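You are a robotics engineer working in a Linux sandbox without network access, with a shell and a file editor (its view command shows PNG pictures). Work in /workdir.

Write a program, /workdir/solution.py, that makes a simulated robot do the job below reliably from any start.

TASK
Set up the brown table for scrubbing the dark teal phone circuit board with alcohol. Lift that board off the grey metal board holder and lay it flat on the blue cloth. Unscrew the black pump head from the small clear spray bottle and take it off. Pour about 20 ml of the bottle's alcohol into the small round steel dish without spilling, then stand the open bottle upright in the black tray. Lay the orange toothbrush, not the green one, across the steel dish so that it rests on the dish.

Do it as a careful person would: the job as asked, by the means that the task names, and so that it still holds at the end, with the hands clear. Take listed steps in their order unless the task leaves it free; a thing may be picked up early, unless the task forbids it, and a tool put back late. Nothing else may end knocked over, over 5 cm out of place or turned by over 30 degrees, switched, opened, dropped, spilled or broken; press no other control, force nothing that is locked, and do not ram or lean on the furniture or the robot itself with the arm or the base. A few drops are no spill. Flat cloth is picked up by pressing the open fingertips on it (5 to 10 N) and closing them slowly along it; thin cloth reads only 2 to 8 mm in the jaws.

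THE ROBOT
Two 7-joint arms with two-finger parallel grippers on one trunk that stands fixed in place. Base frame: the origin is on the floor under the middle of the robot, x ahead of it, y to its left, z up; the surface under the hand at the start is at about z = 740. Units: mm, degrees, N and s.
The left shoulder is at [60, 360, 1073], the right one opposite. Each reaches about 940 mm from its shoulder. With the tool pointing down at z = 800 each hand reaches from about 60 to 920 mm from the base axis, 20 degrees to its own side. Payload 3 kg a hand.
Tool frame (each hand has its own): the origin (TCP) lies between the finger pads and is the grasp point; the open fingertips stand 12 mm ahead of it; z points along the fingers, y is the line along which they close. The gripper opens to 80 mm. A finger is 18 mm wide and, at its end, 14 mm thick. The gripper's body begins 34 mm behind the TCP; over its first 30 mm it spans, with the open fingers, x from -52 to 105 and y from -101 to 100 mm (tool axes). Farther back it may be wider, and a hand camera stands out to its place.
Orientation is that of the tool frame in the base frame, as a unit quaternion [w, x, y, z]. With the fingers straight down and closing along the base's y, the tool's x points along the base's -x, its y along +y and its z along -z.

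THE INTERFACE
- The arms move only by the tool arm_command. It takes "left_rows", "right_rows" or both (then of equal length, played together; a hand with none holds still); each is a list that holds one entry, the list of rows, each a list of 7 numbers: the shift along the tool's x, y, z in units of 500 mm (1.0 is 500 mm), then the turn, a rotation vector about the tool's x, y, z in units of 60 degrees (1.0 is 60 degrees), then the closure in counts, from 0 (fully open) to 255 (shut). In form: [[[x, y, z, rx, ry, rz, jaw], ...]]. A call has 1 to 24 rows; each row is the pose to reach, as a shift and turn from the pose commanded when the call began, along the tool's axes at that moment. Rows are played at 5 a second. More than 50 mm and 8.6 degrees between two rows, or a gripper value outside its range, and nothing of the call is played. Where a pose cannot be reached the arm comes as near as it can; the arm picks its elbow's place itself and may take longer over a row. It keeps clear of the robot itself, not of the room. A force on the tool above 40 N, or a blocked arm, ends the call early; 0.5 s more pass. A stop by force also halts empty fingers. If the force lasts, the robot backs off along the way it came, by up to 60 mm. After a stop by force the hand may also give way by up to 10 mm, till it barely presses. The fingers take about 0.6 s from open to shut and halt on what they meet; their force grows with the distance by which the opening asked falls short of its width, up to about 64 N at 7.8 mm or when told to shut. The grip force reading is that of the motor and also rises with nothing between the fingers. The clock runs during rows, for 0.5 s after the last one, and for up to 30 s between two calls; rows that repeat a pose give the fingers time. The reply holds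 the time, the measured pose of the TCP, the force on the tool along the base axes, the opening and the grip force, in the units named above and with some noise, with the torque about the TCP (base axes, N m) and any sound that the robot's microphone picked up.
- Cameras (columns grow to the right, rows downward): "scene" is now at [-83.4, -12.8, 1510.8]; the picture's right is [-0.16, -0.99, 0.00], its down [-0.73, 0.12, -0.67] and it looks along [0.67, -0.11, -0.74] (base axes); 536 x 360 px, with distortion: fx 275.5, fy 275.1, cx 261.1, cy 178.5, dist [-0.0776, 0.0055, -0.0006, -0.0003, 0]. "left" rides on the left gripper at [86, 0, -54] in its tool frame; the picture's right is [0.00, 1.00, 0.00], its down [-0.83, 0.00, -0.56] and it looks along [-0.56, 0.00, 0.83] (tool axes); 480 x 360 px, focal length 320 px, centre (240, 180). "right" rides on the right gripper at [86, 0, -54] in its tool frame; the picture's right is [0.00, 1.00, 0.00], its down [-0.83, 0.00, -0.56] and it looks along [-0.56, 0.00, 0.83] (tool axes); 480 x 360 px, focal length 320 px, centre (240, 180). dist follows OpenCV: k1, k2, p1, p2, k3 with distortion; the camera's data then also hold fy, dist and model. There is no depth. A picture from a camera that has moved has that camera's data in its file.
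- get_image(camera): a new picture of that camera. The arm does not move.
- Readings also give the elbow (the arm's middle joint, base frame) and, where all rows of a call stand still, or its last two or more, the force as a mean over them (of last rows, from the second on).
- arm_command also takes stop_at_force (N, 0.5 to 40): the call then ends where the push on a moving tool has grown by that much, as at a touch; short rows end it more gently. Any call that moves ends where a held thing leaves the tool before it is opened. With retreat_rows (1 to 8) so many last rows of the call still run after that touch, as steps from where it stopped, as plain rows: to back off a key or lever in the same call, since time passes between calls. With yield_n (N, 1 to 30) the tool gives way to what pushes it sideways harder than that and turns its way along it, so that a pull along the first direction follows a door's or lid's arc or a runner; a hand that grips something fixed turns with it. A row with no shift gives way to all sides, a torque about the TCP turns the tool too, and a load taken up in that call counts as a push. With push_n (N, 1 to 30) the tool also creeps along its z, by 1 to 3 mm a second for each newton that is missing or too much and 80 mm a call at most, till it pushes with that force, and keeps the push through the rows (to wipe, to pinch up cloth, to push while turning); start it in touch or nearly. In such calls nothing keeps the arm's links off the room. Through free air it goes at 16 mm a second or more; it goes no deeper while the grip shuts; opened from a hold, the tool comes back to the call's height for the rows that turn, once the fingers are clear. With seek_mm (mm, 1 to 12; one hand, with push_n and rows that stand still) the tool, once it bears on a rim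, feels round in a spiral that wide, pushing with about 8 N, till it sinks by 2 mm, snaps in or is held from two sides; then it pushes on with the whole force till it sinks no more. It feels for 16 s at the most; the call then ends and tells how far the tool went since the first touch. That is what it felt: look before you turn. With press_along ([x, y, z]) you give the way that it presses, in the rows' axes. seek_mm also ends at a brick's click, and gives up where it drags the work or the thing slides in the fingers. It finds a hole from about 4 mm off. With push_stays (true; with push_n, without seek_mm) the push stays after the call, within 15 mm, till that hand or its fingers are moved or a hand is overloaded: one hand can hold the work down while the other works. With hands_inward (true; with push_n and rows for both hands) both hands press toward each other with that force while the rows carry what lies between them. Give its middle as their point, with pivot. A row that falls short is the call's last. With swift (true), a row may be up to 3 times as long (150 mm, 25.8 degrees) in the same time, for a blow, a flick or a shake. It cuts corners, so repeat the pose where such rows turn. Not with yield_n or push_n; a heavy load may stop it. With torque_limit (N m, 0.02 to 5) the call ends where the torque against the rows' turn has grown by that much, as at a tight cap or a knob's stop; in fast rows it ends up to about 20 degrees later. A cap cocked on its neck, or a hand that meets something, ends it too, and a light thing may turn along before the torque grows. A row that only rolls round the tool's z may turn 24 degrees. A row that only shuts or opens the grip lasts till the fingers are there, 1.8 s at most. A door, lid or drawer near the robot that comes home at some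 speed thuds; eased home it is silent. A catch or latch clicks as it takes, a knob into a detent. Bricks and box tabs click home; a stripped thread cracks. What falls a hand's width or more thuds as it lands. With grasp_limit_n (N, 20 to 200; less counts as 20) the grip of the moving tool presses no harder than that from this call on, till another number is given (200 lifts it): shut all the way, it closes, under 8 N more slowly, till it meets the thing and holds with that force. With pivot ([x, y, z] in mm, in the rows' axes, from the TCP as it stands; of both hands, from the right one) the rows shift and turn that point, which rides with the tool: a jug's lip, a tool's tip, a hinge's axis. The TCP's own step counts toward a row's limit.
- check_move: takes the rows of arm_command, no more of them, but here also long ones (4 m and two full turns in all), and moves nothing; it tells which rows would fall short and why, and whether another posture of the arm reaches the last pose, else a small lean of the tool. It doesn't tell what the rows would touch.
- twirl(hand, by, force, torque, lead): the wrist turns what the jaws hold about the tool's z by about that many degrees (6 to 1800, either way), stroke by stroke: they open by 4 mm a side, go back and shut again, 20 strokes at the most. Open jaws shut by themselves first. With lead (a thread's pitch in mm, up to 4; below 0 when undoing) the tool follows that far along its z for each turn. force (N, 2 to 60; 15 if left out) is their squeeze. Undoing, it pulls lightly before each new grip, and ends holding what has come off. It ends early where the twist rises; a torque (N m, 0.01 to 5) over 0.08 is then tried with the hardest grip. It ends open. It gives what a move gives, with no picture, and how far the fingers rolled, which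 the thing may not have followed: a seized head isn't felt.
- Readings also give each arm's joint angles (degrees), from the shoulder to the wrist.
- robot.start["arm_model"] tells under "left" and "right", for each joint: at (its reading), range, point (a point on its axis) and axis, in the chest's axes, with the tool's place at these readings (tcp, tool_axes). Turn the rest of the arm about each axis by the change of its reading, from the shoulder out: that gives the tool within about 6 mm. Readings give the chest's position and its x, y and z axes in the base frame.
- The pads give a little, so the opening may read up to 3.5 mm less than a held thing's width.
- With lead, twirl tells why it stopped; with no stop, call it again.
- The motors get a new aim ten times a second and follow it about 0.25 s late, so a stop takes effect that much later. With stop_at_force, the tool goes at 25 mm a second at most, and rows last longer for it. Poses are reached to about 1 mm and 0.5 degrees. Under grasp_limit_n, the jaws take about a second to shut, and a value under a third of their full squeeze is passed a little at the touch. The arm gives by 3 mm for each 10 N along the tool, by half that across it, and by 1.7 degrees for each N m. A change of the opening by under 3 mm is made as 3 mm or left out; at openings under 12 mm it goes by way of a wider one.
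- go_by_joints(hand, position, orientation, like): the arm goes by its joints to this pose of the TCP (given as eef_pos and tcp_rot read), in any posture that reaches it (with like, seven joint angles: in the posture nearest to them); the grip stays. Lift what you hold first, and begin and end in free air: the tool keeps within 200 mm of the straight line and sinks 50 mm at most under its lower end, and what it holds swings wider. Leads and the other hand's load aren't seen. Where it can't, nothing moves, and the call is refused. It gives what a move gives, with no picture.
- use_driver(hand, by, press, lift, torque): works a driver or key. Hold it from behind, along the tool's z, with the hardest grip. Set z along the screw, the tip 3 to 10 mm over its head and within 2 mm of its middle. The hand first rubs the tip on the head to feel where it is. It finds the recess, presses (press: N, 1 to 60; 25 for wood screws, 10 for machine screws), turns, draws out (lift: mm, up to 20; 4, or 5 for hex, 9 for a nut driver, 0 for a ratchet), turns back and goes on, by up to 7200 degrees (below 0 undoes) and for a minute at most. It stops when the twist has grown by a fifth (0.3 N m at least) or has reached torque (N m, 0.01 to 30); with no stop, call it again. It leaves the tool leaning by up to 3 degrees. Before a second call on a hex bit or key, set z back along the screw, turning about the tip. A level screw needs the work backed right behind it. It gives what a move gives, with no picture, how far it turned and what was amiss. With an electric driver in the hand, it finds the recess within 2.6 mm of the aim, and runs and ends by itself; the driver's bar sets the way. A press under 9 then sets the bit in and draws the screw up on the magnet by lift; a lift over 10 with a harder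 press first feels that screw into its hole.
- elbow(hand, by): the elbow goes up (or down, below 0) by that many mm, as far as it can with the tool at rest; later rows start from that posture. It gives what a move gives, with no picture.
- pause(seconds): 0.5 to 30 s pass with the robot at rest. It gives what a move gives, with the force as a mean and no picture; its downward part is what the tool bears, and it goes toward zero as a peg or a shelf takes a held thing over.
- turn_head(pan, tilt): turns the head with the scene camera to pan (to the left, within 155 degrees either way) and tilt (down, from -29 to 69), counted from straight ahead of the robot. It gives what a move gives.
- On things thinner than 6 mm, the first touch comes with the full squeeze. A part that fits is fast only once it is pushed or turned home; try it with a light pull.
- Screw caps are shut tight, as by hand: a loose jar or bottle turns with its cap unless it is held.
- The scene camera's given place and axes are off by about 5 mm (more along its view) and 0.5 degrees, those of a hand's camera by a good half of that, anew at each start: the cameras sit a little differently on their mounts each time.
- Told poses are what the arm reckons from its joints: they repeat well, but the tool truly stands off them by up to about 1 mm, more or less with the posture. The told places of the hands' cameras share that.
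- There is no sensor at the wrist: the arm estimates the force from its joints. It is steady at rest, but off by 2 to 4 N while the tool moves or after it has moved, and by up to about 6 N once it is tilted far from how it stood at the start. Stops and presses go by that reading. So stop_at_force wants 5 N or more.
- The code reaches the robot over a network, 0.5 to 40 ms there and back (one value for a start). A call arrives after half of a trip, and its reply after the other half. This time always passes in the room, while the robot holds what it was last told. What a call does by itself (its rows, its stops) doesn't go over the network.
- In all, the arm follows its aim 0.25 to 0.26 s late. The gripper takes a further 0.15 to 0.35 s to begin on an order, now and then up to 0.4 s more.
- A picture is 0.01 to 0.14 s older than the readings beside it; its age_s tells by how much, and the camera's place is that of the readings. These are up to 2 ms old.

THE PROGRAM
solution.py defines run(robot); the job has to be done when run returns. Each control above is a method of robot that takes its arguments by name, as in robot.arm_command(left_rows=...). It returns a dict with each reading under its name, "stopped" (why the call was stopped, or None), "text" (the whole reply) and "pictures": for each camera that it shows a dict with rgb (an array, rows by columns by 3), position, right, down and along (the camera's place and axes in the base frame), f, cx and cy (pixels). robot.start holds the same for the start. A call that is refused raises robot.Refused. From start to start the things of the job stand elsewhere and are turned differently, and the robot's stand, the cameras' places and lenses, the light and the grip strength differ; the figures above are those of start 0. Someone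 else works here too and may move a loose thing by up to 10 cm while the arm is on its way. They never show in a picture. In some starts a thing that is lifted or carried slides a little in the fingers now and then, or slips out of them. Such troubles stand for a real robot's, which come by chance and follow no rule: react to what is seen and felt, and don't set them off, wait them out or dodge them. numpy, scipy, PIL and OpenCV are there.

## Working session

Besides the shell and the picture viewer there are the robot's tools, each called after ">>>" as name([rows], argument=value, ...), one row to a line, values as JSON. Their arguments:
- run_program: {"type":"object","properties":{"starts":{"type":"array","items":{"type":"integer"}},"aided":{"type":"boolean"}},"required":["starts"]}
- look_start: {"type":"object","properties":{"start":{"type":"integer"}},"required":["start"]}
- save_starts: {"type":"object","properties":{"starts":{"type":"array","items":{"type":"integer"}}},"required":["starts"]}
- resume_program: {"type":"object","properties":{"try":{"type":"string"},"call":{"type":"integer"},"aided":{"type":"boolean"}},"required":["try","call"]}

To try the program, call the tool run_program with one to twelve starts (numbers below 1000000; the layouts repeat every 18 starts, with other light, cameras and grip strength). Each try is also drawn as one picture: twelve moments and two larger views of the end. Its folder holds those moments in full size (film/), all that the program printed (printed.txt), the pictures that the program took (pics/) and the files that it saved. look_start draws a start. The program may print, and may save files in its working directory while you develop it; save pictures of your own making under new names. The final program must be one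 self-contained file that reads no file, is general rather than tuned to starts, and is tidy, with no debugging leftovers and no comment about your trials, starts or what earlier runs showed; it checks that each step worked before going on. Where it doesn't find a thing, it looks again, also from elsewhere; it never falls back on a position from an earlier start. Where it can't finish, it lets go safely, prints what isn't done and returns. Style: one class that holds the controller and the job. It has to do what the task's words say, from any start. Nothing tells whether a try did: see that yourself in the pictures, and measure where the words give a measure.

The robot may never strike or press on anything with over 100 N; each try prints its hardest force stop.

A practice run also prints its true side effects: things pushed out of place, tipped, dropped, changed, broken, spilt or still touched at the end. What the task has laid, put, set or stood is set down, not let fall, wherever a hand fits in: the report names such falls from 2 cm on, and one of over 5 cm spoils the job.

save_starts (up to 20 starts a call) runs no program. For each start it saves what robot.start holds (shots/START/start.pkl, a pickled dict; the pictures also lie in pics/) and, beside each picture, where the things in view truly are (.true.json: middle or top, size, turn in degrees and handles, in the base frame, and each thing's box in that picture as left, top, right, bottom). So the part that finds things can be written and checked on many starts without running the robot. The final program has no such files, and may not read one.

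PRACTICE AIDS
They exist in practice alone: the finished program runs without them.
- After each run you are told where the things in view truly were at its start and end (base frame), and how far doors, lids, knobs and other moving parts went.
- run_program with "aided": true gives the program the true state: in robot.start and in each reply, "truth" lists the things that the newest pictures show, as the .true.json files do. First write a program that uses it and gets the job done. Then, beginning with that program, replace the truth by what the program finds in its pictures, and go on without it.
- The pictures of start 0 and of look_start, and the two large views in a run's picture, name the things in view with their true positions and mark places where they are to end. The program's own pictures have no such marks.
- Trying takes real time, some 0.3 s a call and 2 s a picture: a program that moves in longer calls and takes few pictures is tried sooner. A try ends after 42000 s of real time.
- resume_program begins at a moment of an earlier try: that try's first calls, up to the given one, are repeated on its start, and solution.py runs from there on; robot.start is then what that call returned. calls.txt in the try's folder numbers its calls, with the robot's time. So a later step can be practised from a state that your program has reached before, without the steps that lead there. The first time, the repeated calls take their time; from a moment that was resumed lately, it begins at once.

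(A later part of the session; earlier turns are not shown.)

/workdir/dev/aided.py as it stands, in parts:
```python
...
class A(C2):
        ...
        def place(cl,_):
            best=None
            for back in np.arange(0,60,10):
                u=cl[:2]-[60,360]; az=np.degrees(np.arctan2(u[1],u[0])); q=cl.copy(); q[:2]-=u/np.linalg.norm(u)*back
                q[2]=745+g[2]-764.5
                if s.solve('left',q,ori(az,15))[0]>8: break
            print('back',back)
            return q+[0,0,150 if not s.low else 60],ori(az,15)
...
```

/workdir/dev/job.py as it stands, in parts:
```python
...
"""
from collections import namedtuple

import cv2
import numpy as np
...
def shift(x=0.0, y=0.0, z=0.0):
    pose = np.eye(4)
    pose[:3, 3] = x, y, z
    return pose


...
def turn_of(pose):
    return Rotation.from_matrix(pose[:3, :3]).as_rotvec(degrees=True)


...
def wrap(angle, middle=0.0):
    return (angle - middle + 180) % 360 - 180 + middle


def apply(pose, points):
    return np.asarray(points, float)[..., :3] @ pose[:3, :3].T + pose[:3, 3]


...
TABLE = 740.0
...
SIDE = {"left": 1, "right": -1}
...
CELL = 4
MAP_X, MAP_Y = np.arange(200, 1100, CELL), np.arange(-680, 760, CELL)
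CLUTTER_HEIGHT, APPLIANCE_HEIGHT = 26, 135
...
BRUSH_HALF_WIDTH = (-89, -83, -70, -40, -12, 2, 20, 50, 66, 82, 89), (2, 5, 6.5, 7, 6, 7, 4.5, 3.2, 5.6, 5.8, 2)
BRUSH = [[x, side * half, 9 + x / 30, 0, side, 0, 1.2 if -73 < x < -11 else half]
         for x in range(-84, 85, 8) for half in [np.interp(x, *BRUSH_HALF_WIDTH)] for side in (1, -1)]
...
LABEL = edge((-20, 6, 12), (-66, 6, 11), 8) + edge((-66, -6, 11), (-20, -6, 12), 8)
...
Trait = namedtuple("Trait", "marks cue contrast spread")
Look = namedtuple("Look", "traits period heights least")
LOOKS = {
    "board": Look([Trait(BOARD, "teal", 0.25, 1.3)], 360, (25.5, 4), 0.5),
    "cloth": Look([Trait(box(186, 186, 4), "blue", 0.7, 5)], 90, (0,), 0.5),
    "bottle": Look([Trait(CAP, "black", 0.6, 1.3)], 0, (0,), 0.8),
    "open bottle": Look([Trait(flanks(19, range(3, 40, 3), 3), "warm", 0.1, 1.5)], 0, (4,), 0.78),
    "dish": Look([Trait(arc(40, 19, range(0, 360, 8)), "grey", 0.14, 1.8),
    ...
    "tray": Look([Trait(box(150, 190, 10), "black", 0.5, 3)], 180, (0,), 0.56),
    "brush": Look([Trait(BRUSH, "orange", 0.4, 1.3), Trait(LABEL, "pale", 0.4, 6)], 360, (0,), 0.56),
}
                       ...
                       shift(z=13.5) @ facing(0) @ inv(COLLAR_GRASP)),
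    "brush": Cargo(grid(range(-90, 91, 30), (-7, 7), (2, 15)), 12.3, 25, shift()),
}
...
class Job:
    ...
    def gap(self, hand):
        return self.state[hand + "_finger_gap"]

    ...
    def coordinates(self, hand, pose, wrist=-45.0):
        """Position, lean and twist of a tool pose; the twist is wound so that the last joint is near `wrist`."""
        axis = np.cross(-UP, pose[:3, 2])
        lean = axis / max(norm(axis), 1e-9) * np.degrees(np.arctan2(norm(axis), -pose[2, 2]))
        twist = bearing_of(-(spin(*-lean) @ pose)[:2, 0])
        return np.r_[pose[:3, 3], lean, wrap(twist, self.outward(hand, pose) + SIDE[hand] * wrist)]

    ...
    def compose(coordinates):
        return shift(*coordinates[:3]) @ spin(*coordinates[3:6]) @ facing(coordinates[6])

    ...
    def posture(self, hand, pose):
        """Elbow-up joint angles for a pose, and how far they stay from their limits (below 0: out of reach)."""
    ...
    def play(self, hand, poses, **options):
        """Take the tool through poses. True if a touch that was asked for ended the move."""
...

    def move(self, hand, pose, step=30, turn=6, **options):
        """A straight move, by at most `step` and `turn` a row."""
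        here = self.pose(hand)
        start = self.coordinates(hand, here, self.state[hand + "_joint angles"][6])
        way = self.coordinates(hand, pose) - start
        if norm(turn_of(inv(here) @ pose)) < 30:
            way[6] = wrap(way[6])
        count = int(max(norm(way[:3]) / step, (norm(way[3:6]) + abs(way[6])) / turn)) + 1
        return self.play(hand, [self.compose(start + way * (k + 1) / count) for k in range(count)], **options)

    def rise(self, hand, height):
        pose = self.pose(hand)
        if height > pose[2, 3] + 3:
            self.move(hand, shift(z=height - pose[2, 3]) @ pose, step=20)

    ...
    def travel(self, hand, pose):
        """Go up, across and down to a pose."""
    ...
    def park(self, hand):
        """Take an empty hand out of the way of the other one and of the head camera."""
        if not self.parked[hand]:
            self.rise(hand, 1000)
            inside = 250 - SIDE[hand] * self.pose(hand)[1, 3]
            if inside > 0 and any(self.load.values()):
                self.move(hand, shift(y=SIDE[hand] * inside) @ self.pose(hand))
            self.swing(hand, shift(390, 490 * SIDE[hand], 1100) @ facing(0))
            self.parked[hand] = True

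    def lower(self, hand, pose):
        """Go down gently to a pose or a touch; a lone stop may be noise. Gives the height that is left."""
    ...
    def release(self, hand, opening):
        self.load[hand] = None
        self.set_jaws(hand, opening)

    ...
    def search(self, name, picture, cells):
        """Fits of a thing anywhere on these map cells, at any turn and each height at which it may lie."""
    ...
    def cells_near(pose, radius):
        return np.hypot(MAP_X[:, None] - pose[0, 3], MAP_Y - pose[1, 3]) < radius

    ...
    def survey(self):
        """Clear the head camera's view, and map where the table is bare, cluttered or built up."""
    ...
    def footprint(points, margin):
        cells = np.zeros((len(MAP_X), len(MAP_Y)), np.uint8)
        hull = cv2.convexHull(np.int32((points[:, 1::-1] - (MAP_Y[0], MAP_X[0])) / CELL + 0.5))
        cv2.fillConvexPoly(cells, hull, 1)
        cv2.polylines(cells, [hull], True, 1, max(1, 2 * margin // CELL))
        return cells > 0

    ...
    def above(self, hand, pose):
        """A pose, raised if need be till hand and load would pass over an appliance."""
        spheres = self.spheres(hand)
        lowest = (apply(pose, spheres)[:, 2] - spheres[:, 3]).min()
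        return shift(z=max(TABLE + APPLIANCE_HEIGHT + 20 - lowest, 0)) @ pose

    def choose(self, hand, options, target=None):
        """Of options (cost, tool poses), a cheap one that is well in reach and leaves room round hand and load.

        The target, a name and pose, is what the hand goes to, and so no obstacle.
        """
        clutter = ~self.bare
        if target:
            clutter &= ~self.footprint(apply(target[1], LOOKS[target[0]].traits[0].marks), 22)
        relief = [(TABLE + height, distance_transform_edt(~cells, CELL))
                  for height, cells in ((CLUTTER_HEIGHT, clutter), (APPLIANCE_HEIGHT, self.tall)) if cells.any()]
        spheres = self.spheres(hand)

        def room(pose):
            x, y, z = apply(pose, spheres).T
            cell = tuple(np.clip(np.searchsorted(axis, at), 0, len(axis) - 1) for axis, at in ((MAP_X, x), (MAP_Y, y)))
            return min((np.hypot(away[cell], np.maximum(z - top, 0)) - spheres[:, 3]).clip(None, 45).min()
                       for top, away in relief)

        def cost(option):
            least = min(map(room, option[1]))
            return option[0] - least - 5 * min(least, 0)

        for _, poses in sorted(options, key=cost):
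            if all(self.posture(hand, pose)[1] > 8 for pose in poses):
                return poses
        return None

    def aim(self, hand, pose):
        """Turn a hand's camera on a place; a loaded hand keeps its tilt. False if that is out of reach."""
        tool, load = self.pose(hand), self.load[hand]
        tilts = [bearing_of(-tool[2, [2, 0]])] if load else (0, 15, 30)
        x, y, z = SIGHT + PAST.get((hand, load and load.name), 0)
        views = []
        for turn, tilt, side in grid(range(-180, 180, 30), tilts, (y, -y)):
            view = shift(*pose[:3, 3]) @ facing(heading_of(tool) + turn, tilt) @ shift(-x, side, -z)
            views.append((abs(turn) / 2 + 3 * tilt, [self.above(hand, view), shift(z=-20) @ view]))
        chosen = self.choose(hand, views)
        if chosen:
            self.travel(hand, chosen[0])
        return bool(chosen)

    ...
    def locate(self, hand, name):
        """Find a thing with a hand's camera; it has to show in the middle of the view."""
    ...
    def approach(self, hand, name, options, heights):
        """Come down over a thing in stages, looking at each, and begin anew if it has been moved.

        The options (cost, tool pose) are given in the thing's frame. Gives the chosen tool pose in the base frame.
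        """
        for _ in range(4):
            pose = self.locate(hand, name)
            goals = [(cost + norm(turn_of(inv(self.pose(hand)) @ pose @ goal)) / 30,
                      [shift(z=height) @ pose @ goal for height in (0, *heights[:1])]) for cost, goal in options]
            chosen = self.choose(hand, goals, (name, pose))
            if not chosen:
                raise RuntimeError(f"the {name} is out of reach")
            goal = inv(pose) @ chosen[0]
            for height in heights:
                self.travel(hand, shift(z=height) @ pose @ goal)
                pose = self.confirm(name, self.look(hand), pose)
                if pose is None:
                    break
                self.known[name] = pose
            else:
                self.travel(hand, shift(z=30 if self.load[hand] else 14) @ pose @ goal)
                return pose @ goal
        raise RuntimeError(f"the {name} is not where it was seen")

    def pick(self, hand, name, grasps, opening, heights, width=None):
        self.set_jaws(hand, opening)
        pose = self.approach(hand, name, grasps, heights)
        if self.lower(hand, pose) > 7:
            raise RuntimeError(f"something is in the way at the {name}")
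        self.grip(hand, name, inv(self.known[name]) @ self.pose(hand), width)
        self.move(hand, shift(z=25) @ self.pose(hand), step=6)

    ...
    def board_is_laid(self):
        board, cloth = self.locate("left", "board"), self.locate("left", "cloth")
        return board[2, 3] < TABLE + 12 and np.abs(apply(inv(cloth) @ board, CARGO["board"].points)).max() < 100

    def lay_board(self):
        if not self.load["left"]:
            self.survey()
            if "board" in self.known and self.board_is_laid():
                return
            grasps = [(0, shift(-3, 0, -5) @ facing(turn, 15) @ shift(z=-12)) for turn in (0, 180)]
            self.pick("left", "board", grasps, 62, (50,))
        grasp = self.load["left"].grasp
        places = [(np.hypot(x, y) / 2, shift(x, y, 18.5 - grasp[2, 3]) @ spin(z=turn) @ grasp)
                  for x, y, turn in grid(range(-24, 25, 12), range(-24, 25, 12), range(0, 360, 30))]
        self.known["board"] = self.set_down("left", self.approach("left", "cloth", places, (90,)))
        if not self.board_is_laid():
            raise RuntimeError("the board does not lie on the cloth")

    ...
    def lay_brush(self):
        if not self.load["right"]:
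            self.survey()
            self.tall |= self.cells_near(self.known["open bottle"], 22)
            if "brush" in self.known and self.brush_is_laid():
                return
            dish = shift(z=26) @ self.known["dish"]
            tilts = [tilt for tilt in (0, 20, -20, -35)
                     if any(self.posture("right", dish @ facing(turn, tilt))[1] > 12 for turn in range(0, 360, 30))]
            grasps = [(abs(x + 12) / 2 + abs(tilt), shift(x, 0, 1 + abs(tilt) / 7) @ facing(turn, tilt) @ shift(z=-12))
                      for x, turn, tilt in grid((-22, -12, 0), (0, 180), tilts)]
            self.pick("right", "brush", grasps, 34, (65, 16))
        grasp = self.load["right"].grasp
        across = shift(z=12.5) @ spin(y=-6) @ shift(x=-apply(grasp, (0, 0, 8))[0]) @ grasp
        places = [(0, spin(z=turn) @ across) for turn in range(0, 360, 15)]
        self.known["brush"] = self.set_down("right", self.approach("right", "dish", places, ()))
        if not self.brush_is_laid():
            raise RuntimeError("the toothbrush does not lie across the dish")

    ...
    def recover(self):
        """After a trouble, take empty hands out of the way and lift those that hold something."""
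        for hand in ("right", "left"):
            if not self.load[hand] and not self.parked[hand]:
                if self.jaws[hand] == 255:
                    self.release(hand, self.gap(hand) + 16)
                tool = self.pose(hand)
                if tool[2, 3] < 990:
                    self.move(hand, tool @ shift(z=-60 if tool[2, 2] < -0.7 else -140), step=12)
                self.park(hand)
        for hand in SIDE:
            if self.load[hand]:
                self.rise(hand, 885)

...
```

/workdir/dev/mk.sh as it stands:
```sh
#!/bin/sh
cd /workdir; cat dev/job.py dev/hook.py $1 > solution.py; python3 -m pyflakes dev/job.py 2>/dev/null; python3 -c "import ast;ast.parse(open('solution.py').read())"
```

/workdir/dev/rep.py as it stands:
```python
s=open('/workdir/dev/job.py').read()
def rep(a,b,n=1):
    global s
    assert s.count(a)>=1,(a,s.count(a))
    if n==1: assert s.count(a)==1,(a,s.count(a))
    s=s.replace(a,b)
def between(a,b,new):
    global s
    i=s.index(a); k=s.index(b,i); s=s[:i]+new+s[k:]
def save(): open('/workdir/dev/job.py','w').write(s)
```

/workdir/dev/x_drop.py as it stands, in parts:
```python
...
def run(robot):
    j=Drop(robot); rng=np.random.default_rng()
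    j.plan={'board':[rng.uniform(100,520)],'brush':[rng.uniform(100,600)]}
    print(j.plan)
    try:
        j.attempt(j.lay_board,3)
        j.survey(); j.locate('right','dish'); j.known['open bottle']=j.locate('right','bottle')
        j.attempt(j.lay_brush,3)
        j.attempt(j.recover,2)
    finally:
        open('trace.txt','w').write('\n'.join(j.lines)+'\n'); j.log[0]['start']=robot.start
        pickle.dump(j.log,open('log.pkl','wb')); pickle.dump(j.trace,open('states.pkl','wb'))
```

```bash
cd /workdir && cp dev/job.py dev/job_v1.py && cat > /tmp/p1.py <<'EOF'
exec(open('/workdir/dev/rep.py').read())
between('''BRUSH = [[x, side''','''CAP = (''','''BRUSH = [[x, side * half, 9 + x / 30, 0, side, 0, half]
         for x in range(-84, 85, 6) for half in [np.interp(x, *BRUSH_HALF_WIDTH)] for side in (1, -1)]
BRUSH += [[89 * way, y, 9.5 + 3.5 * way, way, 0, 0, 8] for way in (1, -1) for y in np.linspace(-2, 2, 7)]
BRUSH_BESIDE_LABEL = [mark for mark in BRUSH if not -70 < mark[0] < -14 and mark[1] % 1 or abs(mark[0]) > 0 and not -70 < mark[0] < -14]
''')
rep('''[mark for mark in BRUSH if not -70 < mark[0] < -14 and mark[1] % 1 or abs(mark[0]) > 0 and not -70 < mark[0] < -14]''','''[mark for mark in BRUSH if not -70 < mark[0] < -14]''')
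rep('''Look([Trait(BRUSH, "orange", 0.4, 1.3), Trait(LABEL, "pale", 0.4, 6)], 360, (0,), 0.56),''','''Look([Trait(BRUSH_BESIDE_LABEL, "orange", 0.4, 2.5), Trait(BRUSH, "red", 0.3, 2.5)], 360, (0,), 0.6),''')
rep('''12.3, 25, shift()),''','''11, 25, shift()),''')
between('''    def move(self, hand, pose''','''    def rise(self''','''    def path(self, hand, here, pose, step=30, turn=6):
        """Poses along a straight line, at most `step` and `turn` apart."""
        start = self.coordinates(hand, here, self.state[hand + "_joint angles"][6])
        way = self.coordinates(hand, pose) - start
        if norm(turn_of(inv(here) @ pose)) < 30:
            way[6] = wrap(way[6])
        count = int(max(norm(way[:3]) / step, (norm(way[3:6]) + abs(way[6])) / turn)) + 1
        return [self.compose(start + way * (k + 1) / count) for k in range(count)]

    def move(self, hand, pose, step=30, turn=6, **options):
        return self.play(hand, self.path(hand, self.pose(hand), pose, step, turn), **options)

''')
between('''    def choose(self, hand, options''','''    def aim(self''','''    def room_gauge(self, hand, target=None):
        """A function that tells how much room hand and load have at some tool poses.

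        The target, a name and pose, is what the hand goes to, and so no obstacle.
        """
        clutter = ~self.bare
        if target:
            clutter &= ~self.footprint(apply(target[1], LOOKS[target[0]].traits[0].marks), 22)
        relief = [(TABLE + height, distance_transform_edt(~cells, CELL))
                  for height, cells in ((CLUTTER_HEIGHT, clutter), (APPLIANCE_HEIGHT, self.tall)) if cells.any()]
        spheres = self.spheres(hand)

        def room(poses):
            x, y, z = np.array([apply(pose, spheres) for pose in poses]).T
            cell = tuple(np.clip(np.searchsorted(axis, at), 0, len(axis) - 1) for axis, at in ((MAP_X, x), (MAP_Y, y)))
            return min((np.hypot(away[cell], np.maximum(z - top, 0)) - spheres[:, 3:]).clip(None, 45).min()
                       for top, away in relief)

        return room

    def choose(self, hand, options, target=None):
        """Of options (cost, tool poses), a cheap one that is well in reach and leaves room round hand and load."""
        room = self.room_gauge(hand, target)

        def cost(option):
            least = room(option[1])
            return option[0] - least - 5 * min(least, 0)

        for _, poses in sorted(options, key=cost):
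            if all(self.posture(hand, pose)[1] > 8 for pose in poses):
                return poses
        return None

    def carry(self, hand, pose):
        """Take a load to a pose, crossing the table no higher than is needed."""
        here, room = self.pose(hand), self.room_gauge(hand)
        for height in np.arange(pose[2, 3], self.above(hand, pose)[2, 3] + 15, 15):
            start, end = (shift(z=height - place[2, 3]) @ place for place in (here, pose))
            if room([start] + self.path(hand, start, end, step=15)) > 12:
                break
        self.move(hand, start, step=20)
        self.travel(hand, end)
        self.move(hand, pose, step=20)

''')
between('''        for _ in range(4):
            pose = self.locate(hand, name)
            goals''','''            chosen = self.choose(hand, goals''','''        go = self.carry if self.load[hand] else self.travel
        pose = self.known.get(name) if self.load[hand] else None
        for _ in range(4):
            if pose is None:
                pose = self.locate(hand, name)
            goals = [(cost + norm(turn_of(inv(self.pose(hand)) @ pose @ goal)) / 30,
                      [shift(z=height) @ pose @ goal for height in (0, heights[0])]) for cost, goal in options]
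''')
rep('''                self.travel(hand, shift(z=height) @ pose @ goal)
''','''                go(hand, shift(z=height) @ pose @ goal)
''')
rep('''        if self.lower(hand, pose) > 7:''','''        if self.lower(hand, pose) > 9:''')
rep('''            self.survey()
            if "board" in self.known and self.board_is_laid():
                return
''','''            self.survey()
            for _, bottle in self.search("bottle", self.overview, self.top)[:1]:
                self.tall |= self.cells_near(bottle, 35)
            if "board" in self.known and self.board_is_laid():
                return
            self.locate("left", "cloth")
''')
rep('''self.approach("left", "cloth", places, (90,))''','''self.approach("left", "cloth", places, (38,))''')
rep('''            self.survey()
            self.pick("right", "bottle",''','''            self.survey()
            self.locate("right", "tray")
            self.pick("right", "bottle",''')
rep('''self.approach("right", "dish", places, ())''','''self.approach("right", "dish", places, (45,))''')
rep('''        for hand in ("right", "left"):
            if not self.load[hand] and not self.parked[hand]:
                if self.jaws[hand] == 255:
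                    self.release(hand, self.gap(hand) + 16)
                tool = self.pose(hand)
                if tool[2, 3] < 990:
                    self.move(hand, tool @ shift(z=-60 if tool[2, 2] < -0.7 else -140), step=12)
                self.park(hand)
''','''        for hand in ("right", "left"):
            if not self.load[hand] and not self.parked[hand]:
                if self.jaws[hand] == 255:
                    self.release(hand, self.gap(hand) + 16)
                tool = self.pose(hand)
                if tool[2, 3] < 990:
                    with suppress(RuntimeError):
                        self.move(hand, tool @ shift(z=-60 if tool[2, 2] < -0.7 else -140), step=12)
                self.park(hand)
''')
rep('''            self.rise(hand, 1000)
            inside''','''            with suppress(RuntimeError):
                self.rise(hand, 1000)
            if self.pose(hand)[2, 3] < 940:
                raise RuntimeError(f"the {hand} hand can't be lifted")
            inside''')
rep('''from collections import namedtuple
''','''from collections import namedtuple
from contextlib import suppress
''')
rep('''            views.append((abs(turn) / 2 + 3 * tilt, [self.above(hand, view), shift(z=-20) @ view]))
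''','''            if SIDE[hand] * view[1, 3] > -240:
                views.append((abs(turn) / 2 + 3 * tilt, [self.above(hand, view), shift(z=-20) @ view]))
''')
save()
EOF
python3 /tmp/p1.py; sed -i "s/j.survey(); j.locate('right','dish')/j.survey(); j.locate('left','dish'); j.park('left')/; s/rng.uniform(100,520)/rng.uniform(40,400)/; s/rng.uniform(100,600)/rng.uniform(40,330)/" dev/x_drop.py; dev/mk.sh dev/x_drop.py
```

```text
(no output)
```

>>> run_program(starts=[0,3,7,13], aided=true)

```text
start 0: the program ran to its end; ended at 458 s after 276 calls; force stops 0; side effects: board is still touched; toothbrush is still touched; picture: runs/032_start0/film.png
truly, at the start (base frame, mm): phone mainboard middle [549.0, 350.0, 766.0], turned -90.0 degrees; microfibre cloth middle [703.0, 48.0, 743.0], its own corners [[605.0, 141.0, 743.0], [609.0, -45.0, 743.0], [795.0, -42.0, 743.0], [791.0, 143.0, 743.0]], 100% lying open; small spray bottle middle [528.0, 0.0, 792.0], turned -90.0 degrees; steel parts dish middle [447.0, 62.0, 749.0], turned -167.0 degrees; black board tray top [694.0, -191.0, 744.0], turned -112.0 degrees; toothbrush middle [438.0, -250.0, 748.0], turned -76.0 degrees; spray pump head middle [528.0, 0.0, 800.0], turned -90.0 degrees; right holder jaw middle [549.0, 321.0, 757.0], slid to 0.0 (shut -4.0, open 16.0); flat precision screwdriver middle [756.0, 194.0, 746.0], turned 14.0 degrees; cross precision screwdriver middle [771.0, 240.0, 746.0], turned -6.0 degrees; circuit board holder middle [529.0, 350.0, 752.0], turned -90.0 degrees; left holder jaw middle [549.0, 379.0, 757.0], slid to 0.0 (shut -4.0, open 16.0); holder screw knob middle [549.0, 393.0, 751.0], turned to 0.0 degrees (shut -480.0, open 1920.0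); cotton swab middle [726.0, 368.0, 742.0], turned -96.0 degrees; chip clamp slider middle [501.0, 395.0, 757.0], slid to 0.0 (shut 0.0, open 20.0); cotton swab middle [688.0, 429.0, 742.0], turned -138.0 degrees
truly, at the end (base frame, mm): phone mainboard middle [394.0, 490.0, 1089.0], turned 0.0 degrees; microfibre cloth middle [703.0, 48.0, 743.0], its own corners [[607.0, 142.0, 744.0], [608.0, -43.0, 743.0], [794.0, -42.0, 743.0], [792.0, 143.0, 743.0]], 100% lying open; small spray bottle middle [528.0, 0.0, 792.0], turned -90.0 degrees; steel parts dish middle [447.0, 62.0, 749.0], turned -167.0 degrees; black board tray top [694.0, -191.0, 744.0], turned -112.0 degrees; toothbrush middle [457.0, 59.0, 880.0], turned -4.0 degrees; spray button middle [528.0, 0.0, 865.0], slid to -0.0 (shut 0.0, open 4.0); spray pump head middle [528.0, 0.0, 800.0], turned -90.0 degrees; right holder jaw middle [549.0, 321.0, 757.0], slid to -0.0 (shut -4.0, open 16.0); circuit board holder middle [529.0, 350.0, 752.0], turned -90.0 degrees; flat precision screwdriver middle [756.0, 194.0, 746.0], turned 14.0 degrees; left holder jaw middle [549.0, 379.0, 757.0], slid to 0.0 (shut -4.0, open 16.0); holder screw knob middle [549.0, 393.0, 751.0], turned to 0.0 degrees (shut -480.0, open 1920.0); cross precision screwdriver middle [771.0, 240.0, 746.0], turned -6.0 degrees; board tray middle [694.0, -191.0, 747.0], turned -112.0 degrees; cotton swab middle [726.0, 368.0, 742.0], turned -96.0 degrees
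truly, parts that move: right holder jaw slides from -4 (shut) to 16 (open) mm: 0 at the start, 0 to 0 on the way, -0 at the end; left holder jaw slides from -4 (shut) to 16 (open) mm: 0 at the start, 0 to 0 on the way, 0 at the end; holder screw knob turns from -480 (shut) to 1920 (open) degrees: 0 at the start, 0 to 0 on the way, 0 at the end; chip clamp slider slides from 0 (shut) to 20 (open) mm: 0 at the start, 0 to 0 on the way, 0 at the end; cleaner lid turns from 0 (shut) to 105 (open) degrees: -0 at the start, -0 to -0 on the way, -0 at the end; cleaner start button slides from 0 (shut) to 2 (open) mm: -0 at the start, -0 to -0 on the way, -0 at the end; chip clamp lever turns from 0 (shut) to 80 (open) degrees: 0 at the start, 0 to 0 on the way, 0 at the end; spray button slides from 0 (shut) to 4 (open) mm: -0 at the start, -0 to -0 on the way, -0 at the end
{'board': [285.0324584430259], 'brush': [92.75703480371035]}
[36] DROP board at [702  52 797]
Trouble: the board slipped out of the left hand.
[58] MOVED board [102, -194, -20]
[61]   board #5 REJ 0.26 at [549 347 744] err [-102, 192, -2]
[97]   cloth #11 REJ 0.39 at [703  55 740] err [0, 7, 0]
[126]   cloth #13 REJ 0.39 at [702  55 740] err [-1, 8, 0]
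[156]   cloth #15 REJ 0.38 at [695  53 740] err [-7, 6, 0]
[186]   cloth #17 REJ 0.39 at [701  55 740] err [-1, 7, 0]
Trouble: the cloth is not where it was seen.
[191]   cloth #18 REJ 0.38 at [703  54 740] err [1, 6, 0]
[221]   cloth #20 REJ 0.38 at [698  56 740] err [-4, 8, 0]
[252]   cloth #22 REJ 0.38 at [699  55 740] err [-4, 7, 0]
[283]   cloth #24 REJ 0.38 at [699  55 740] err [-4, 7, 0]
Trouble: the cloth is not where it was seen.
[336] DROP brush at [ 433 -237  870]
Trouble: the brush slipped out of the right hand.
[347] MOVED brush [-46, -12, -1]
[361]   brush #37 ok 0.80 at [ 391 -254  740] err [-1, 7, 1]
[376] inhand brush right off [0, -3, -1] tilt 89
[376]   dish #39 REJ none
[405]   dish #41 REJ none
[415]   dish #43 REJ none
[424]   dish #45 REJ none
Trouble: the dish is not where it was seen.
[428]   dish #46 REJ none
[438]   dish #48 REJ none
[447]   dish #50 REJ none
[457]   dish #52 REJ none
Trouble: the dish is not where it was seen.

start 3: the program ran to its end; ended at 301 s after 251 calls; force stops 0; side effects: board is still touched; toothbrush is still touched; picture: runs/032_start3/film.png
truly, at the start (base frame, mm): phone mainboard middle [602.0, 300.0, 766.0], turned -90.0 degrees; microfibre cloth middle [753.0, -2.0, 743.0], its own corners [[655.0, 91.0, 743.0], [659.0, -95.0, 743.0], [845.0, -92.0, 743.0], [841.0, 93.0, 743.0]], 100% lying open; small spray bottle middle [581.0, -50.0, 792.0], turned -90.0 degrees; steel parts dish middle [489.0, 145.0, 749.0], turned 89.0 degrees; black board tray top [949.0, -224.0, 744.0], turned 64.0 degrees; toothbrush middle [471.0, -257.0, 748.0], turned -110.0 degrees; spray button middle [581.0, -50.0, 865.0], slid to -0.0 (shut 0.0, open 4.0); spray pump head middle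 [581.0, -50.0, 800.0], turned -90.0 degrees; chip clamp lever middle [550.0, 283.0, 757.0], turned to 0.0 degrees (shut 0.0, open 80.0); right holder jaw middle [602.0, 271.0, 757.0], slid to 0.0 (shut -4.0, open 16.0); circuit board holder middle [582.0, 300.0, 752.0], turned -90.0 degrees; left holder jaw middle [602.0, 329.0, 757.0], slid to 0.0 (shut -4.0, open 16.0); chip clamp slider middle [554.0, 345.0, 757.0], slid to 0.0 (shut 0.0, open 20.0); holder screw knob middle [602.0, 343.0, 751.0], turned to 0.0 degrees (shut -480.0, open 1920.0); flat precision screwdriver middle [806.0, 144.0, 746.0], turned 14.0 degrees; cross precision screwdriver middle [821.0, 190.0, 746.0], turned -6.0 degrees
truly, at the end (base frame, mm): phone mainboard middle [388.0, 490.0, 1087.0], turned 0.0 degrees; microfibre cloth middle [752.0, -2.0, 743.0], its own corners [[654.0, 91.0, 743.0], [659.0, -93.0, 743.0], [844.0, -91.0, 743.0], [839.0, 94.0, 743.0]], 100% lying open; small spray bottle middle [581.0, -50.0, 792.0], turned -90.0 degrees; steel parts dish middle [489.0, 145.0, 749.0], turned 89.0 degrees; toothbrush middle [494.0, 130.0, 881.0], turned -71.0 degrees; chip clamp lever middle [550.0, 283.0, 757.0], turned to 0.0 degrees (shut 0.0, open 80.0); right holder jaw middle [602.0, 271.0, 757.0], slid to 0.0 (shut -4.0, open 16.0); spray button middle [581.0, -50.0, 865.0], slid to -0.0 (shut 0.0, open 4.0); spray pump head middle [581.0, -50.0, 800.0], turned -90.0 degrees; circuit board holder middle [582.0, 300.0, 752.0], turned -90.0 degrees; chip clamp slider middle [554.0, 345.0, 757.0], slid to 0.0 (shut 0.0, open 20.0); left holder jaw middle [602.0, 329.0, 757.0], slid to 0.0 (shut -4.0, open 16.0); holder screw knob middle [602.0, 343.0, 751.0], turned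 to 0.0 degrees (shut -480.0, open 1920.0); flat precision screwdriver middle [806.0, 144.0, 746.0], turned 14.0 degrees; cross precision screwdriver middle [821.0, 190.0, 746.0], turned -6.0 degrees; cotton swab middle [738.0, 379.0, 742.0], turned -138.0 degrees
truly, parts that move: spray button slides from 0 (shut) to 4 (open) mm: -0 at the start, -0 to -0 on the way, -0 at the end; chip clamp lever turns from 0 (shut) to 80 (open) degrees: 0 at the start, 0 to 0 on the way, 0 at the end; right holder jaw slides from -4 (shut) to 16 (open) mm: 0 at the start, 0 to 0 on the way, 0 at the end; left holder jaw slides from -4 (shut) to 16 (open) mm: 0 at the start, 0 to 0 on the way, 0 at the end; chip clamp slider slides from 0 (shut) to 20 (open) mm: 0 at the start, 0 to 0 on the way, 0 at the end; holder screw knob turns from -480 (shut) to 1920 (open) degrees: 0 at the start, 0 to 0 on the way, 0 at the end; cleaner lid turns from 0 (shut) to 105 (open) degrees: -0 at the start, -0 to -0 on the way, -0 at the end; cleaner start button slides from 0 (shut) to 2 (open) mm: -0 at the start, -0 to -0 on the way, -0 at the end
{'board': [357.7824713381806], 'brush': [133.41026726131892]}
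[35] DROP board at [751   2 796]
Trouble: the board slipped out of the left hand.
[46] MOVED board [131, -260, -19]
[49]   board #5 REJ 0.27 at [577 297 765] err [-156, 258, 19]
[81] inhand board left off [-4, 0, 3] tilt 0
[81]   cloth #12 REJ 0.42 at [760  -1 740] err [8, 0, 0]
[92]   cloth #14 REJ 0.41 at [758   0 740] err [7, 2, 0]
[101]   cloth #16 REJ 0.47 at [758  -6 740] err [6, -5, 0]
[110]   cloth #18 REJ 0.41 at [757   0 740] err [5, 3, 0]
Trouble: the cloth is not where it was seen.
[115]   cloth #19 REJ 0.41 at [757   0 740] err [6, 3, 0]
[128]   cloth #21 REJ 0.42 at [761   0 740] err [9, 2, 0]
[137]   cloth #23 REJ 0.40 at [764   2 740] err [12, 4, 0]
[146] inhand board left off [-4, 1, 0] tilt 14
[146]   cloth #25 REJ 0.42 at [760  -3 740] err [9, -2, 0]
Trouble: the cloth is not where it was seen.
[194] DROP brush at [482 -92 856]
Trouble: the brush slipped out of the right hand.
[213] MOVED brush [-5, 98, -1]
[227]   brush #38 ok 0.94 at [ 465 -152  740] err [-1, 6, 1]
[240] inhand brush right off [2, 2, -1] tilt 90
[240]   dish #40 REJ none
[250]   dish #42 REJ none
[259]   dish #44 REJ none
[268]   dish #46 REJ none
Trouble: the dish is not where it was seen.
[272]   dish #47 REJ none
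[281]   dish #49 REJ none
[290]   dish #51 REJ none
[299]   dish #53 REJ none
Trouble: the dish is not where it was seen.

start 7: the program ran to its end; ended at 276 s after 202 calls; force stops 0; side effects: board is still touched; picture: runs/032_start7/film.png
truly, at the start (base frame, mm): phone mainboard middle [525.0, 300.0, 766.0], turned -90.0 degrees; microfibre cloth middle [753.0, -2.0, 743.0], its own corners [[655.0, 91.0, 743.0], [659.0, -95.0, 743.0], [845.0, -92.0, 743.0], [841.0, 93.0, 743.0]], 100% lying open; small spray bottle middle [504.0, -50.0, 792.0], turned -90.0 degrees; steel parts dish middle [640.0, 247.0, 749.0], turned 52.0 degrees; black board tray top [757.0, -193.0, 744.0], turned -90.0 degrees; toothbrush middle [595.0, -5.0, 748.0], turned 70.0 degrees; spray button middle [504.0, -50.0, 865.0], slid to -0.0 (shut 0.0, open 4.0); spray pump head middle [504.0, -50.0, 800.0], turned -90.0 degrees; right holder jaw middle [525.0, 271.0, 757.0], slid to 0.0 (shut -4.0, open 16.0); left holder jaw middle [525.0, 329.0, 757.0], slid to 0.0 (shut -4.0, open 16.0); holder screw knob middle [525.0, 343.0, 751.0], turned to 0.0 degrees (shut -480.0, open 1920.0); circuit board holder middle [505.0, 300.0, 752.0], turned -90.0 degrees; chip clamp slider middle [477.0, 345.0, 757.0], slid to 0.0 (shut 0.0, open 20.0); cotton swab middle [738.0, 379.0, 742.0], turned -138.0 degrees; cotton swab middle [776.0, 318.0, 742.0], turned -96.0 degrees; cotton swab middle [812.0, 350.0, 742.0], turned -66.0 degrees
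truly, at the end (base frame, mm): phone mainboard middle [396.0, 490.0, 1085.0], turned 0.0 degrees; microfibre cloth middle [753.0, -2.0, 743.0], its own corners [[655.0, 91.0, 743.0], [659.0, -95.0, 743.0], [845.0, -92.0, 743.0], [841.0, 93.0, 743.0]], 100% lying open; small spray bottle middle [504.0, -50.0, 792.0], turned -90.0 degrees; steel parts dish middle [639.0, 250.0, 749.0], turned 54.0 degrees; black board tray top [757.0, -193.0, 744.0], turned -90.0 degrees; toothbrush middle [629.0, 243.0, 761.0], turned -139.0 degrees; chip clamp slider middle [477.0, 345.0, 757.0], slid to 0.0 (shut 0.0, open 20.0); holder screw knob middle [525.0, 343.0, 751.0], turned to -0.0 degrees (shut -480.0, open 1920.0); left holder jaw middle [525.0, 329.0, 757.0], slid to -0.0 (shut -4.0, open 16.0); circuit board holder middle [505.0, 300.0, 752.0], turned -90.0 degrees; right holder jaw middle [525.0, 271.0, 757.0], slid to -0.0 (shut -4.0, open 16.0)
truly, parts that move: spray button slides from 0 (shut) to 4 (open) mm: -0 at the start, -0 to -0 on the way, -0 at the end; right holder jaw slides from -4 (shut) to 16 (open) mm: 0 at the start, 0 to 0 on the way, -0 at the end; left holder jaw slides from -4 (shut) to 16 (open) mm: 0 at the start, 0 to 0 on the way, -0 at the end; holder screw knob turns from -480 (shut) to 1920 (open) degrees: 0 at the start, 0 to 0 on the way, -0 at the end; chip clamp slider slides from 0 (shut) to 20 (open) mm: 0 at the start, 0 to 0 on the way, 0 at the end; chip clamp lever turns from 0 (shut) to 80 (open) degrees: 0 at the start, 0 to 0 on the way, 0 at the end; cleaner lid turns from 0 (shut) to 105 (open) degrees: -0 at the start, -0 to -0 on the way, -0 at the end
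{'board': [205.8115552857362], 'brush': [96.07880722985566]}
[35] DROP board at [699  62 796]
Trouble: the board slipped out of the left hand.
[57] MOVED board [88, -120, -24]
[93] inhand board left off [3, 1, -2] tilt 0
[93]   cloth #11 REJ 0.43 at [758  -4 740] err [5, -2, 0]
[102]   cloth #13 REJ 0.43 at [758  -2 740] err [6, -1, 0]
[111]   cloth #15 REJ 0.43 at [758  -3 740] err [5, -2, 0]
[120]   cloth #17 REJ 0.43 at [758  -3 740] err [6, -1, 0]
Trouble: the cloth is not where it was seen.
[125]   cloth #18 REJ 0.44 at [759  -4 740] err [7, -3, 0]
[134]   cloth #20 REJ 0.43 at [758  -2 740] err [5, 0, 0]
[143]   cloth #22 REJ 0.43 at [759  -5 740] err [7, -3, 0]
[152]   cloth #24 REJ 0.43 at [758  -3 740] err [5, -1, 0]
Trouble: the cloth is not where it was seen.
[166]   dish #26 ok 0.75 at [632 252 740] err [-7, 2, 0]
[204] DROP brush at [599  37 826]
Trouble: the brush slipped out of the right hand.
[216] MOVED brush [-12, 11, -1]
[249] inhand brush right off [2, -3, -1] tilt 90

start 13: the program ran to its end; ended at 210 s after 166 calls; force stops 0; side effects: toothbrush is still touched; picture: runs/032_start13/film.png
truly, at the start (base frame, mm): phone mainboard middle [571.0, 306.0, 766.0], turned -90.0 degrees; microfibre cloth middle [753.0, 48.0, 743.0], its own corners [[655.0, 141.0, 743.0], [659.0, -45.0, 743.0], [845.0, -42.0, 743.0], [841.0, 143.0, 743.0]], 100% lying open; small spray bottle middle [550.0, -44.0, 792.0], turned -90.0 degrees; steel parts dish middle [401.0, 56.0, 749.0], turned 45.0 degrees; black board tray top [807.0, -162.0, 744.0], turned -169.0 degrees; toothbrush middle [503.0, -182.0, 748.0], turned 39.0 degrees; spray button middle [550.0, -44.0, 865.0], slid to -0.0 (shut 0.0, open 4.0); spray pump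 head middle [550.0, -44.0, 800.0], turned -90.0 degrees; right holder jaw middle [571.0, 277.0, 757.0], slid to 0.0 (shut -4.0, open 16.0); left holder jaw middle [571.0, 335.0, 757.0], slid to 0.0 (shut -4.0, open 16.0); circuit board holder middle [551.0, 306.0, 752.0], turned -90.0 degrees; holder screw knob middle [571.0, 349.0, 751.0], turned to 0.0 degrees (shut -480.0, open 1920.0); chip clamp slider middle [523.0, 351.0, 757.0], slid to 0.0 (shut 0.0, open 20.0); flat precision screwdriver middle [806.0, 194.0, 746.0], turned 14.0 degrees; cross precision screwdriver middle [821.0, 240.0, 746.0], turned -6.0 degrees; board tray middle [807.0, -162.0, 747.0], turned -169.0 degrees
truly, at the end (base frame, mm): phone mainboard middle [754.0, 50.0, 747.0], turned -61.0 degrees; microfibre cloth middle [753.0, 48.0, 743.0], its own corners [[655.0, 141.0, 743.0], [659.0, -45.0, 743.0], [845.0, -42.0, 743.0], [841.0, 143.0, 743.0]], 100% lying open; small spray bottle middle [550.0, -44.0, 792.0], turned -90.0 degrees; steel parts dish middle [401.0, 56.0, 749.0], turned 45.0 degrees; black board tray top [807.0, -162.0, 744.0], turned -169.0 degrees; toothbrush middle [400.0, 61.0, 877.0], turned 91.0 degrees; spray button middle [550.0, -44.0, 865.0], slid to -0.0 (shut 0.0, open 4.0); spray pump head middle [550.0, -44.0, 800.0], turned -90.0 degrees; chip clamp lever middle [519.0, 289.0, 757.0], turned to 0.0 degrees (shut 0.0, open 80.0); right holder jaw middle [571.0, 277.0, 757.0], slid to -0.0 (shut -4.0, open 16.0); circuit board holder middle [551.0, 306.0, 752.0], turned -90.0 degrees; chip clamp slider middle [523.0, 351.0, 757.0], slid to 0.0 (shut 0.0, open 20.0); left holder jaw middle [571.0, 335.0, 757.0], slid to 0.0 (shut -4.0, open 16.0);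 holder screw knob middle [571.0, 349.0, 751.0], turned to 0.0 degrees (shut -480.0, open 1920.0); flat precision screwdriver middle [806.0, 194.0, 746.0], turned 14.0 degrees
truly, parts that move: spray button slides from 0 (shut) to 4 (open) mm: -0 at the start, -0 to -0 on the way, -0 at the end; right holder jaw slides from -4 (shut) to 16 (open) mm: 0 at the start, 0 to 0 on the way, -0 at the end; left holder jaw slides from -4 (shut) to 16 (open) mm: 0 at the start, 0 to 0 on the way, 0 at the end; holder screw knob turns from -480 (shut) to 1920 (open) degrees: 0 at the start, 0 to 0 on the way, 0 at the end; chip clamp slider slides from 0 (shut) to 20 (open) mm: 0 at the start, 0 to 0 on the way, 0 at the end; cleaner lid turns from 0 (shut) to 105 (open) degrees: -0 at the start, -0 to -0 on the way, -0 at the end; chip clamp lever turns from 0 (shut) to 80 (open) degrees: 0 at the start, 0 to 0 on the way, 0 at the end
{'board': [341.41794515469735], 'brush': [229.63808529360182]}
[37] DROP board at [751  52 796]
Trouble: the board slipped out of the left hand.
[58] MOVED board [183, -256, -19]
[61]   board #5 REJ 0.28 at [560 303 765] err [-193, 253, 19]
[112] DROP brush at [428 -18 899]
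Trouble: the brush slipped out of the right hand.
[120] MOVED brush [-64, 113, -1]
[134]   brush #20 ok 0.82 at [435 -76 740] err [-3, -7, 1]
[148]   dish #22 REJ 0.48 at [397  52 740] err [-3, -4, 0]
[157]   dish #24 REJ 0.43 at [396  52 740] err [-5, -4, 0]
[167]   dish #26 REJ 0.47 at [396  50 740] err [-5, -6, 0]
[171] inhand brush right off [-2, 2, -3] tilt 164
[176]   dish #28 REJ 0.48 at [398  58 740] err [-2, 2, 0]
Trouble: the dish is not where it was seen.
[180]   dish #29 REJ 0.44 at [399  56 740] err [-2, 0, 0]
[190]   dish #31 REJ 0.52 at [398  52 740] err [-3, -3, 0]
[199] inhand brush right off [-4, 1, -4] tilt 163
[199]   dish #33 REJ 0.40 at [397  58 740] err [-3, 3, 0]
[204] inhand brush right off [-7, 1, -4] tilt 163
[209]   dish #35 REJ 0.41 at [399  55 740] err [-2, 0, 0]
Trouble: the dish is not where it was seen.
```

```bash
cd /workdir && wc -l dev/job.py && ls runs | tail -5 && cat > /tmp/t.py <<'EOF'
exec(open('/workdir/dev/off.py').read())
from PIL import Image
def L(k): return pickle.load(open(f'/workdir/runs/032_start{k}/log.pkl','rb'))
L0,L3,L7,L13=L(0),L(3),L(7),L(13)
ims=[L0[11],L3[12],L7[11],L0[39],L3[40],L13[22]]
o=np.vstack([np.hstack([e['pic']['rgb'][:,:480] for e in ims[k:k+3]]) for k in (0,3)])
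Image.fromarray(o).save('/tmp/o.png')
for e in ims: print(e['tag'],e['state'][e['cam']+'_eef_pos'])
EOF
python3 /tmp/t.py; grep -A16 "cloth #11 REJ" runs/032_start0/trace.txt | cut -c1-100
```

```text
1011 dev/job.py
031_start7
032_start0
032_start13
032_start3
032_start7
approach:cloth [710.7, 44.1, 797.1]
approach:cloth [753.3, 1.2, 795.8]
approach:cloth [751.6, -10.6, 795.8]
approach:dish [447.5, 62.5, 810.1]
approach:dish [489.0, 143.9, 810.8]
approach:dish [401.0, 54.1, 810.7]
[97]   cloth #11 REJ 0.39 at [703  55 740] err [0, 7, 0]
[99]     l move [710  44 938] e1.7/0.1 j[   9   57   33   53  -26   91 -173] g49.1 
[110]     l move [649 -52 938] e0.1/0.3 j[ 47  40 -12  80  -8  62 102] g49.1 
[111]     l move [649 -52 938] e0.4/0.3 j[ 47  40 -12  80  -8  62 102] g49.1 
[111] look 12 left locate:cloth L[649 -51 938] R[ 389 -490 1099]
[111]   cloth #12 ok 0.78 at [704  47 740] err [2, -1, 0]
[113]     l move [649 -51 856] e0.7/0.1 j[ 47  46 -12  82  -7  54 103] g49.1 
[124]     l move [710  43 856] e1.2/0.4 j[   7   62   35   57  -31   83 -171] g49.1 
[125]     l move [710  43 856] e0.9/0.5 j[   7   63   35   56  -30   84 -171] g49.1 
[126]     l move [710  43 796] e0.3/0.1 j[   8   68   33   55  -32   79 -172] g49.1 
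[126] look 13 left approach:cloth L[710  44 796] R[ 389 -490 1100]
[126]   cloth #13 REJ 0.39 at [702  55 740] err [-1, 8, 0]
[128]     l move [710  44 938] e0.7/0.4 j[   8   57   35   54  -28   91 -172] g49.1 
[140]     l move [647 -52 938] e0.5/0.1 j[ 44  39  -7  80 -11  62 103] g49.1 
[140]     l move [647 -52 938] e0.7/0.2 j[ 44  39  -7  81 -11  62 103] g49.1 
[140] look 14 left locate:cloth L[647 -52 938] R[ 389 -490 1099]
[140]   cloth #14 ok 0.82 at [703  47 740] err [1, 0, 0]
```

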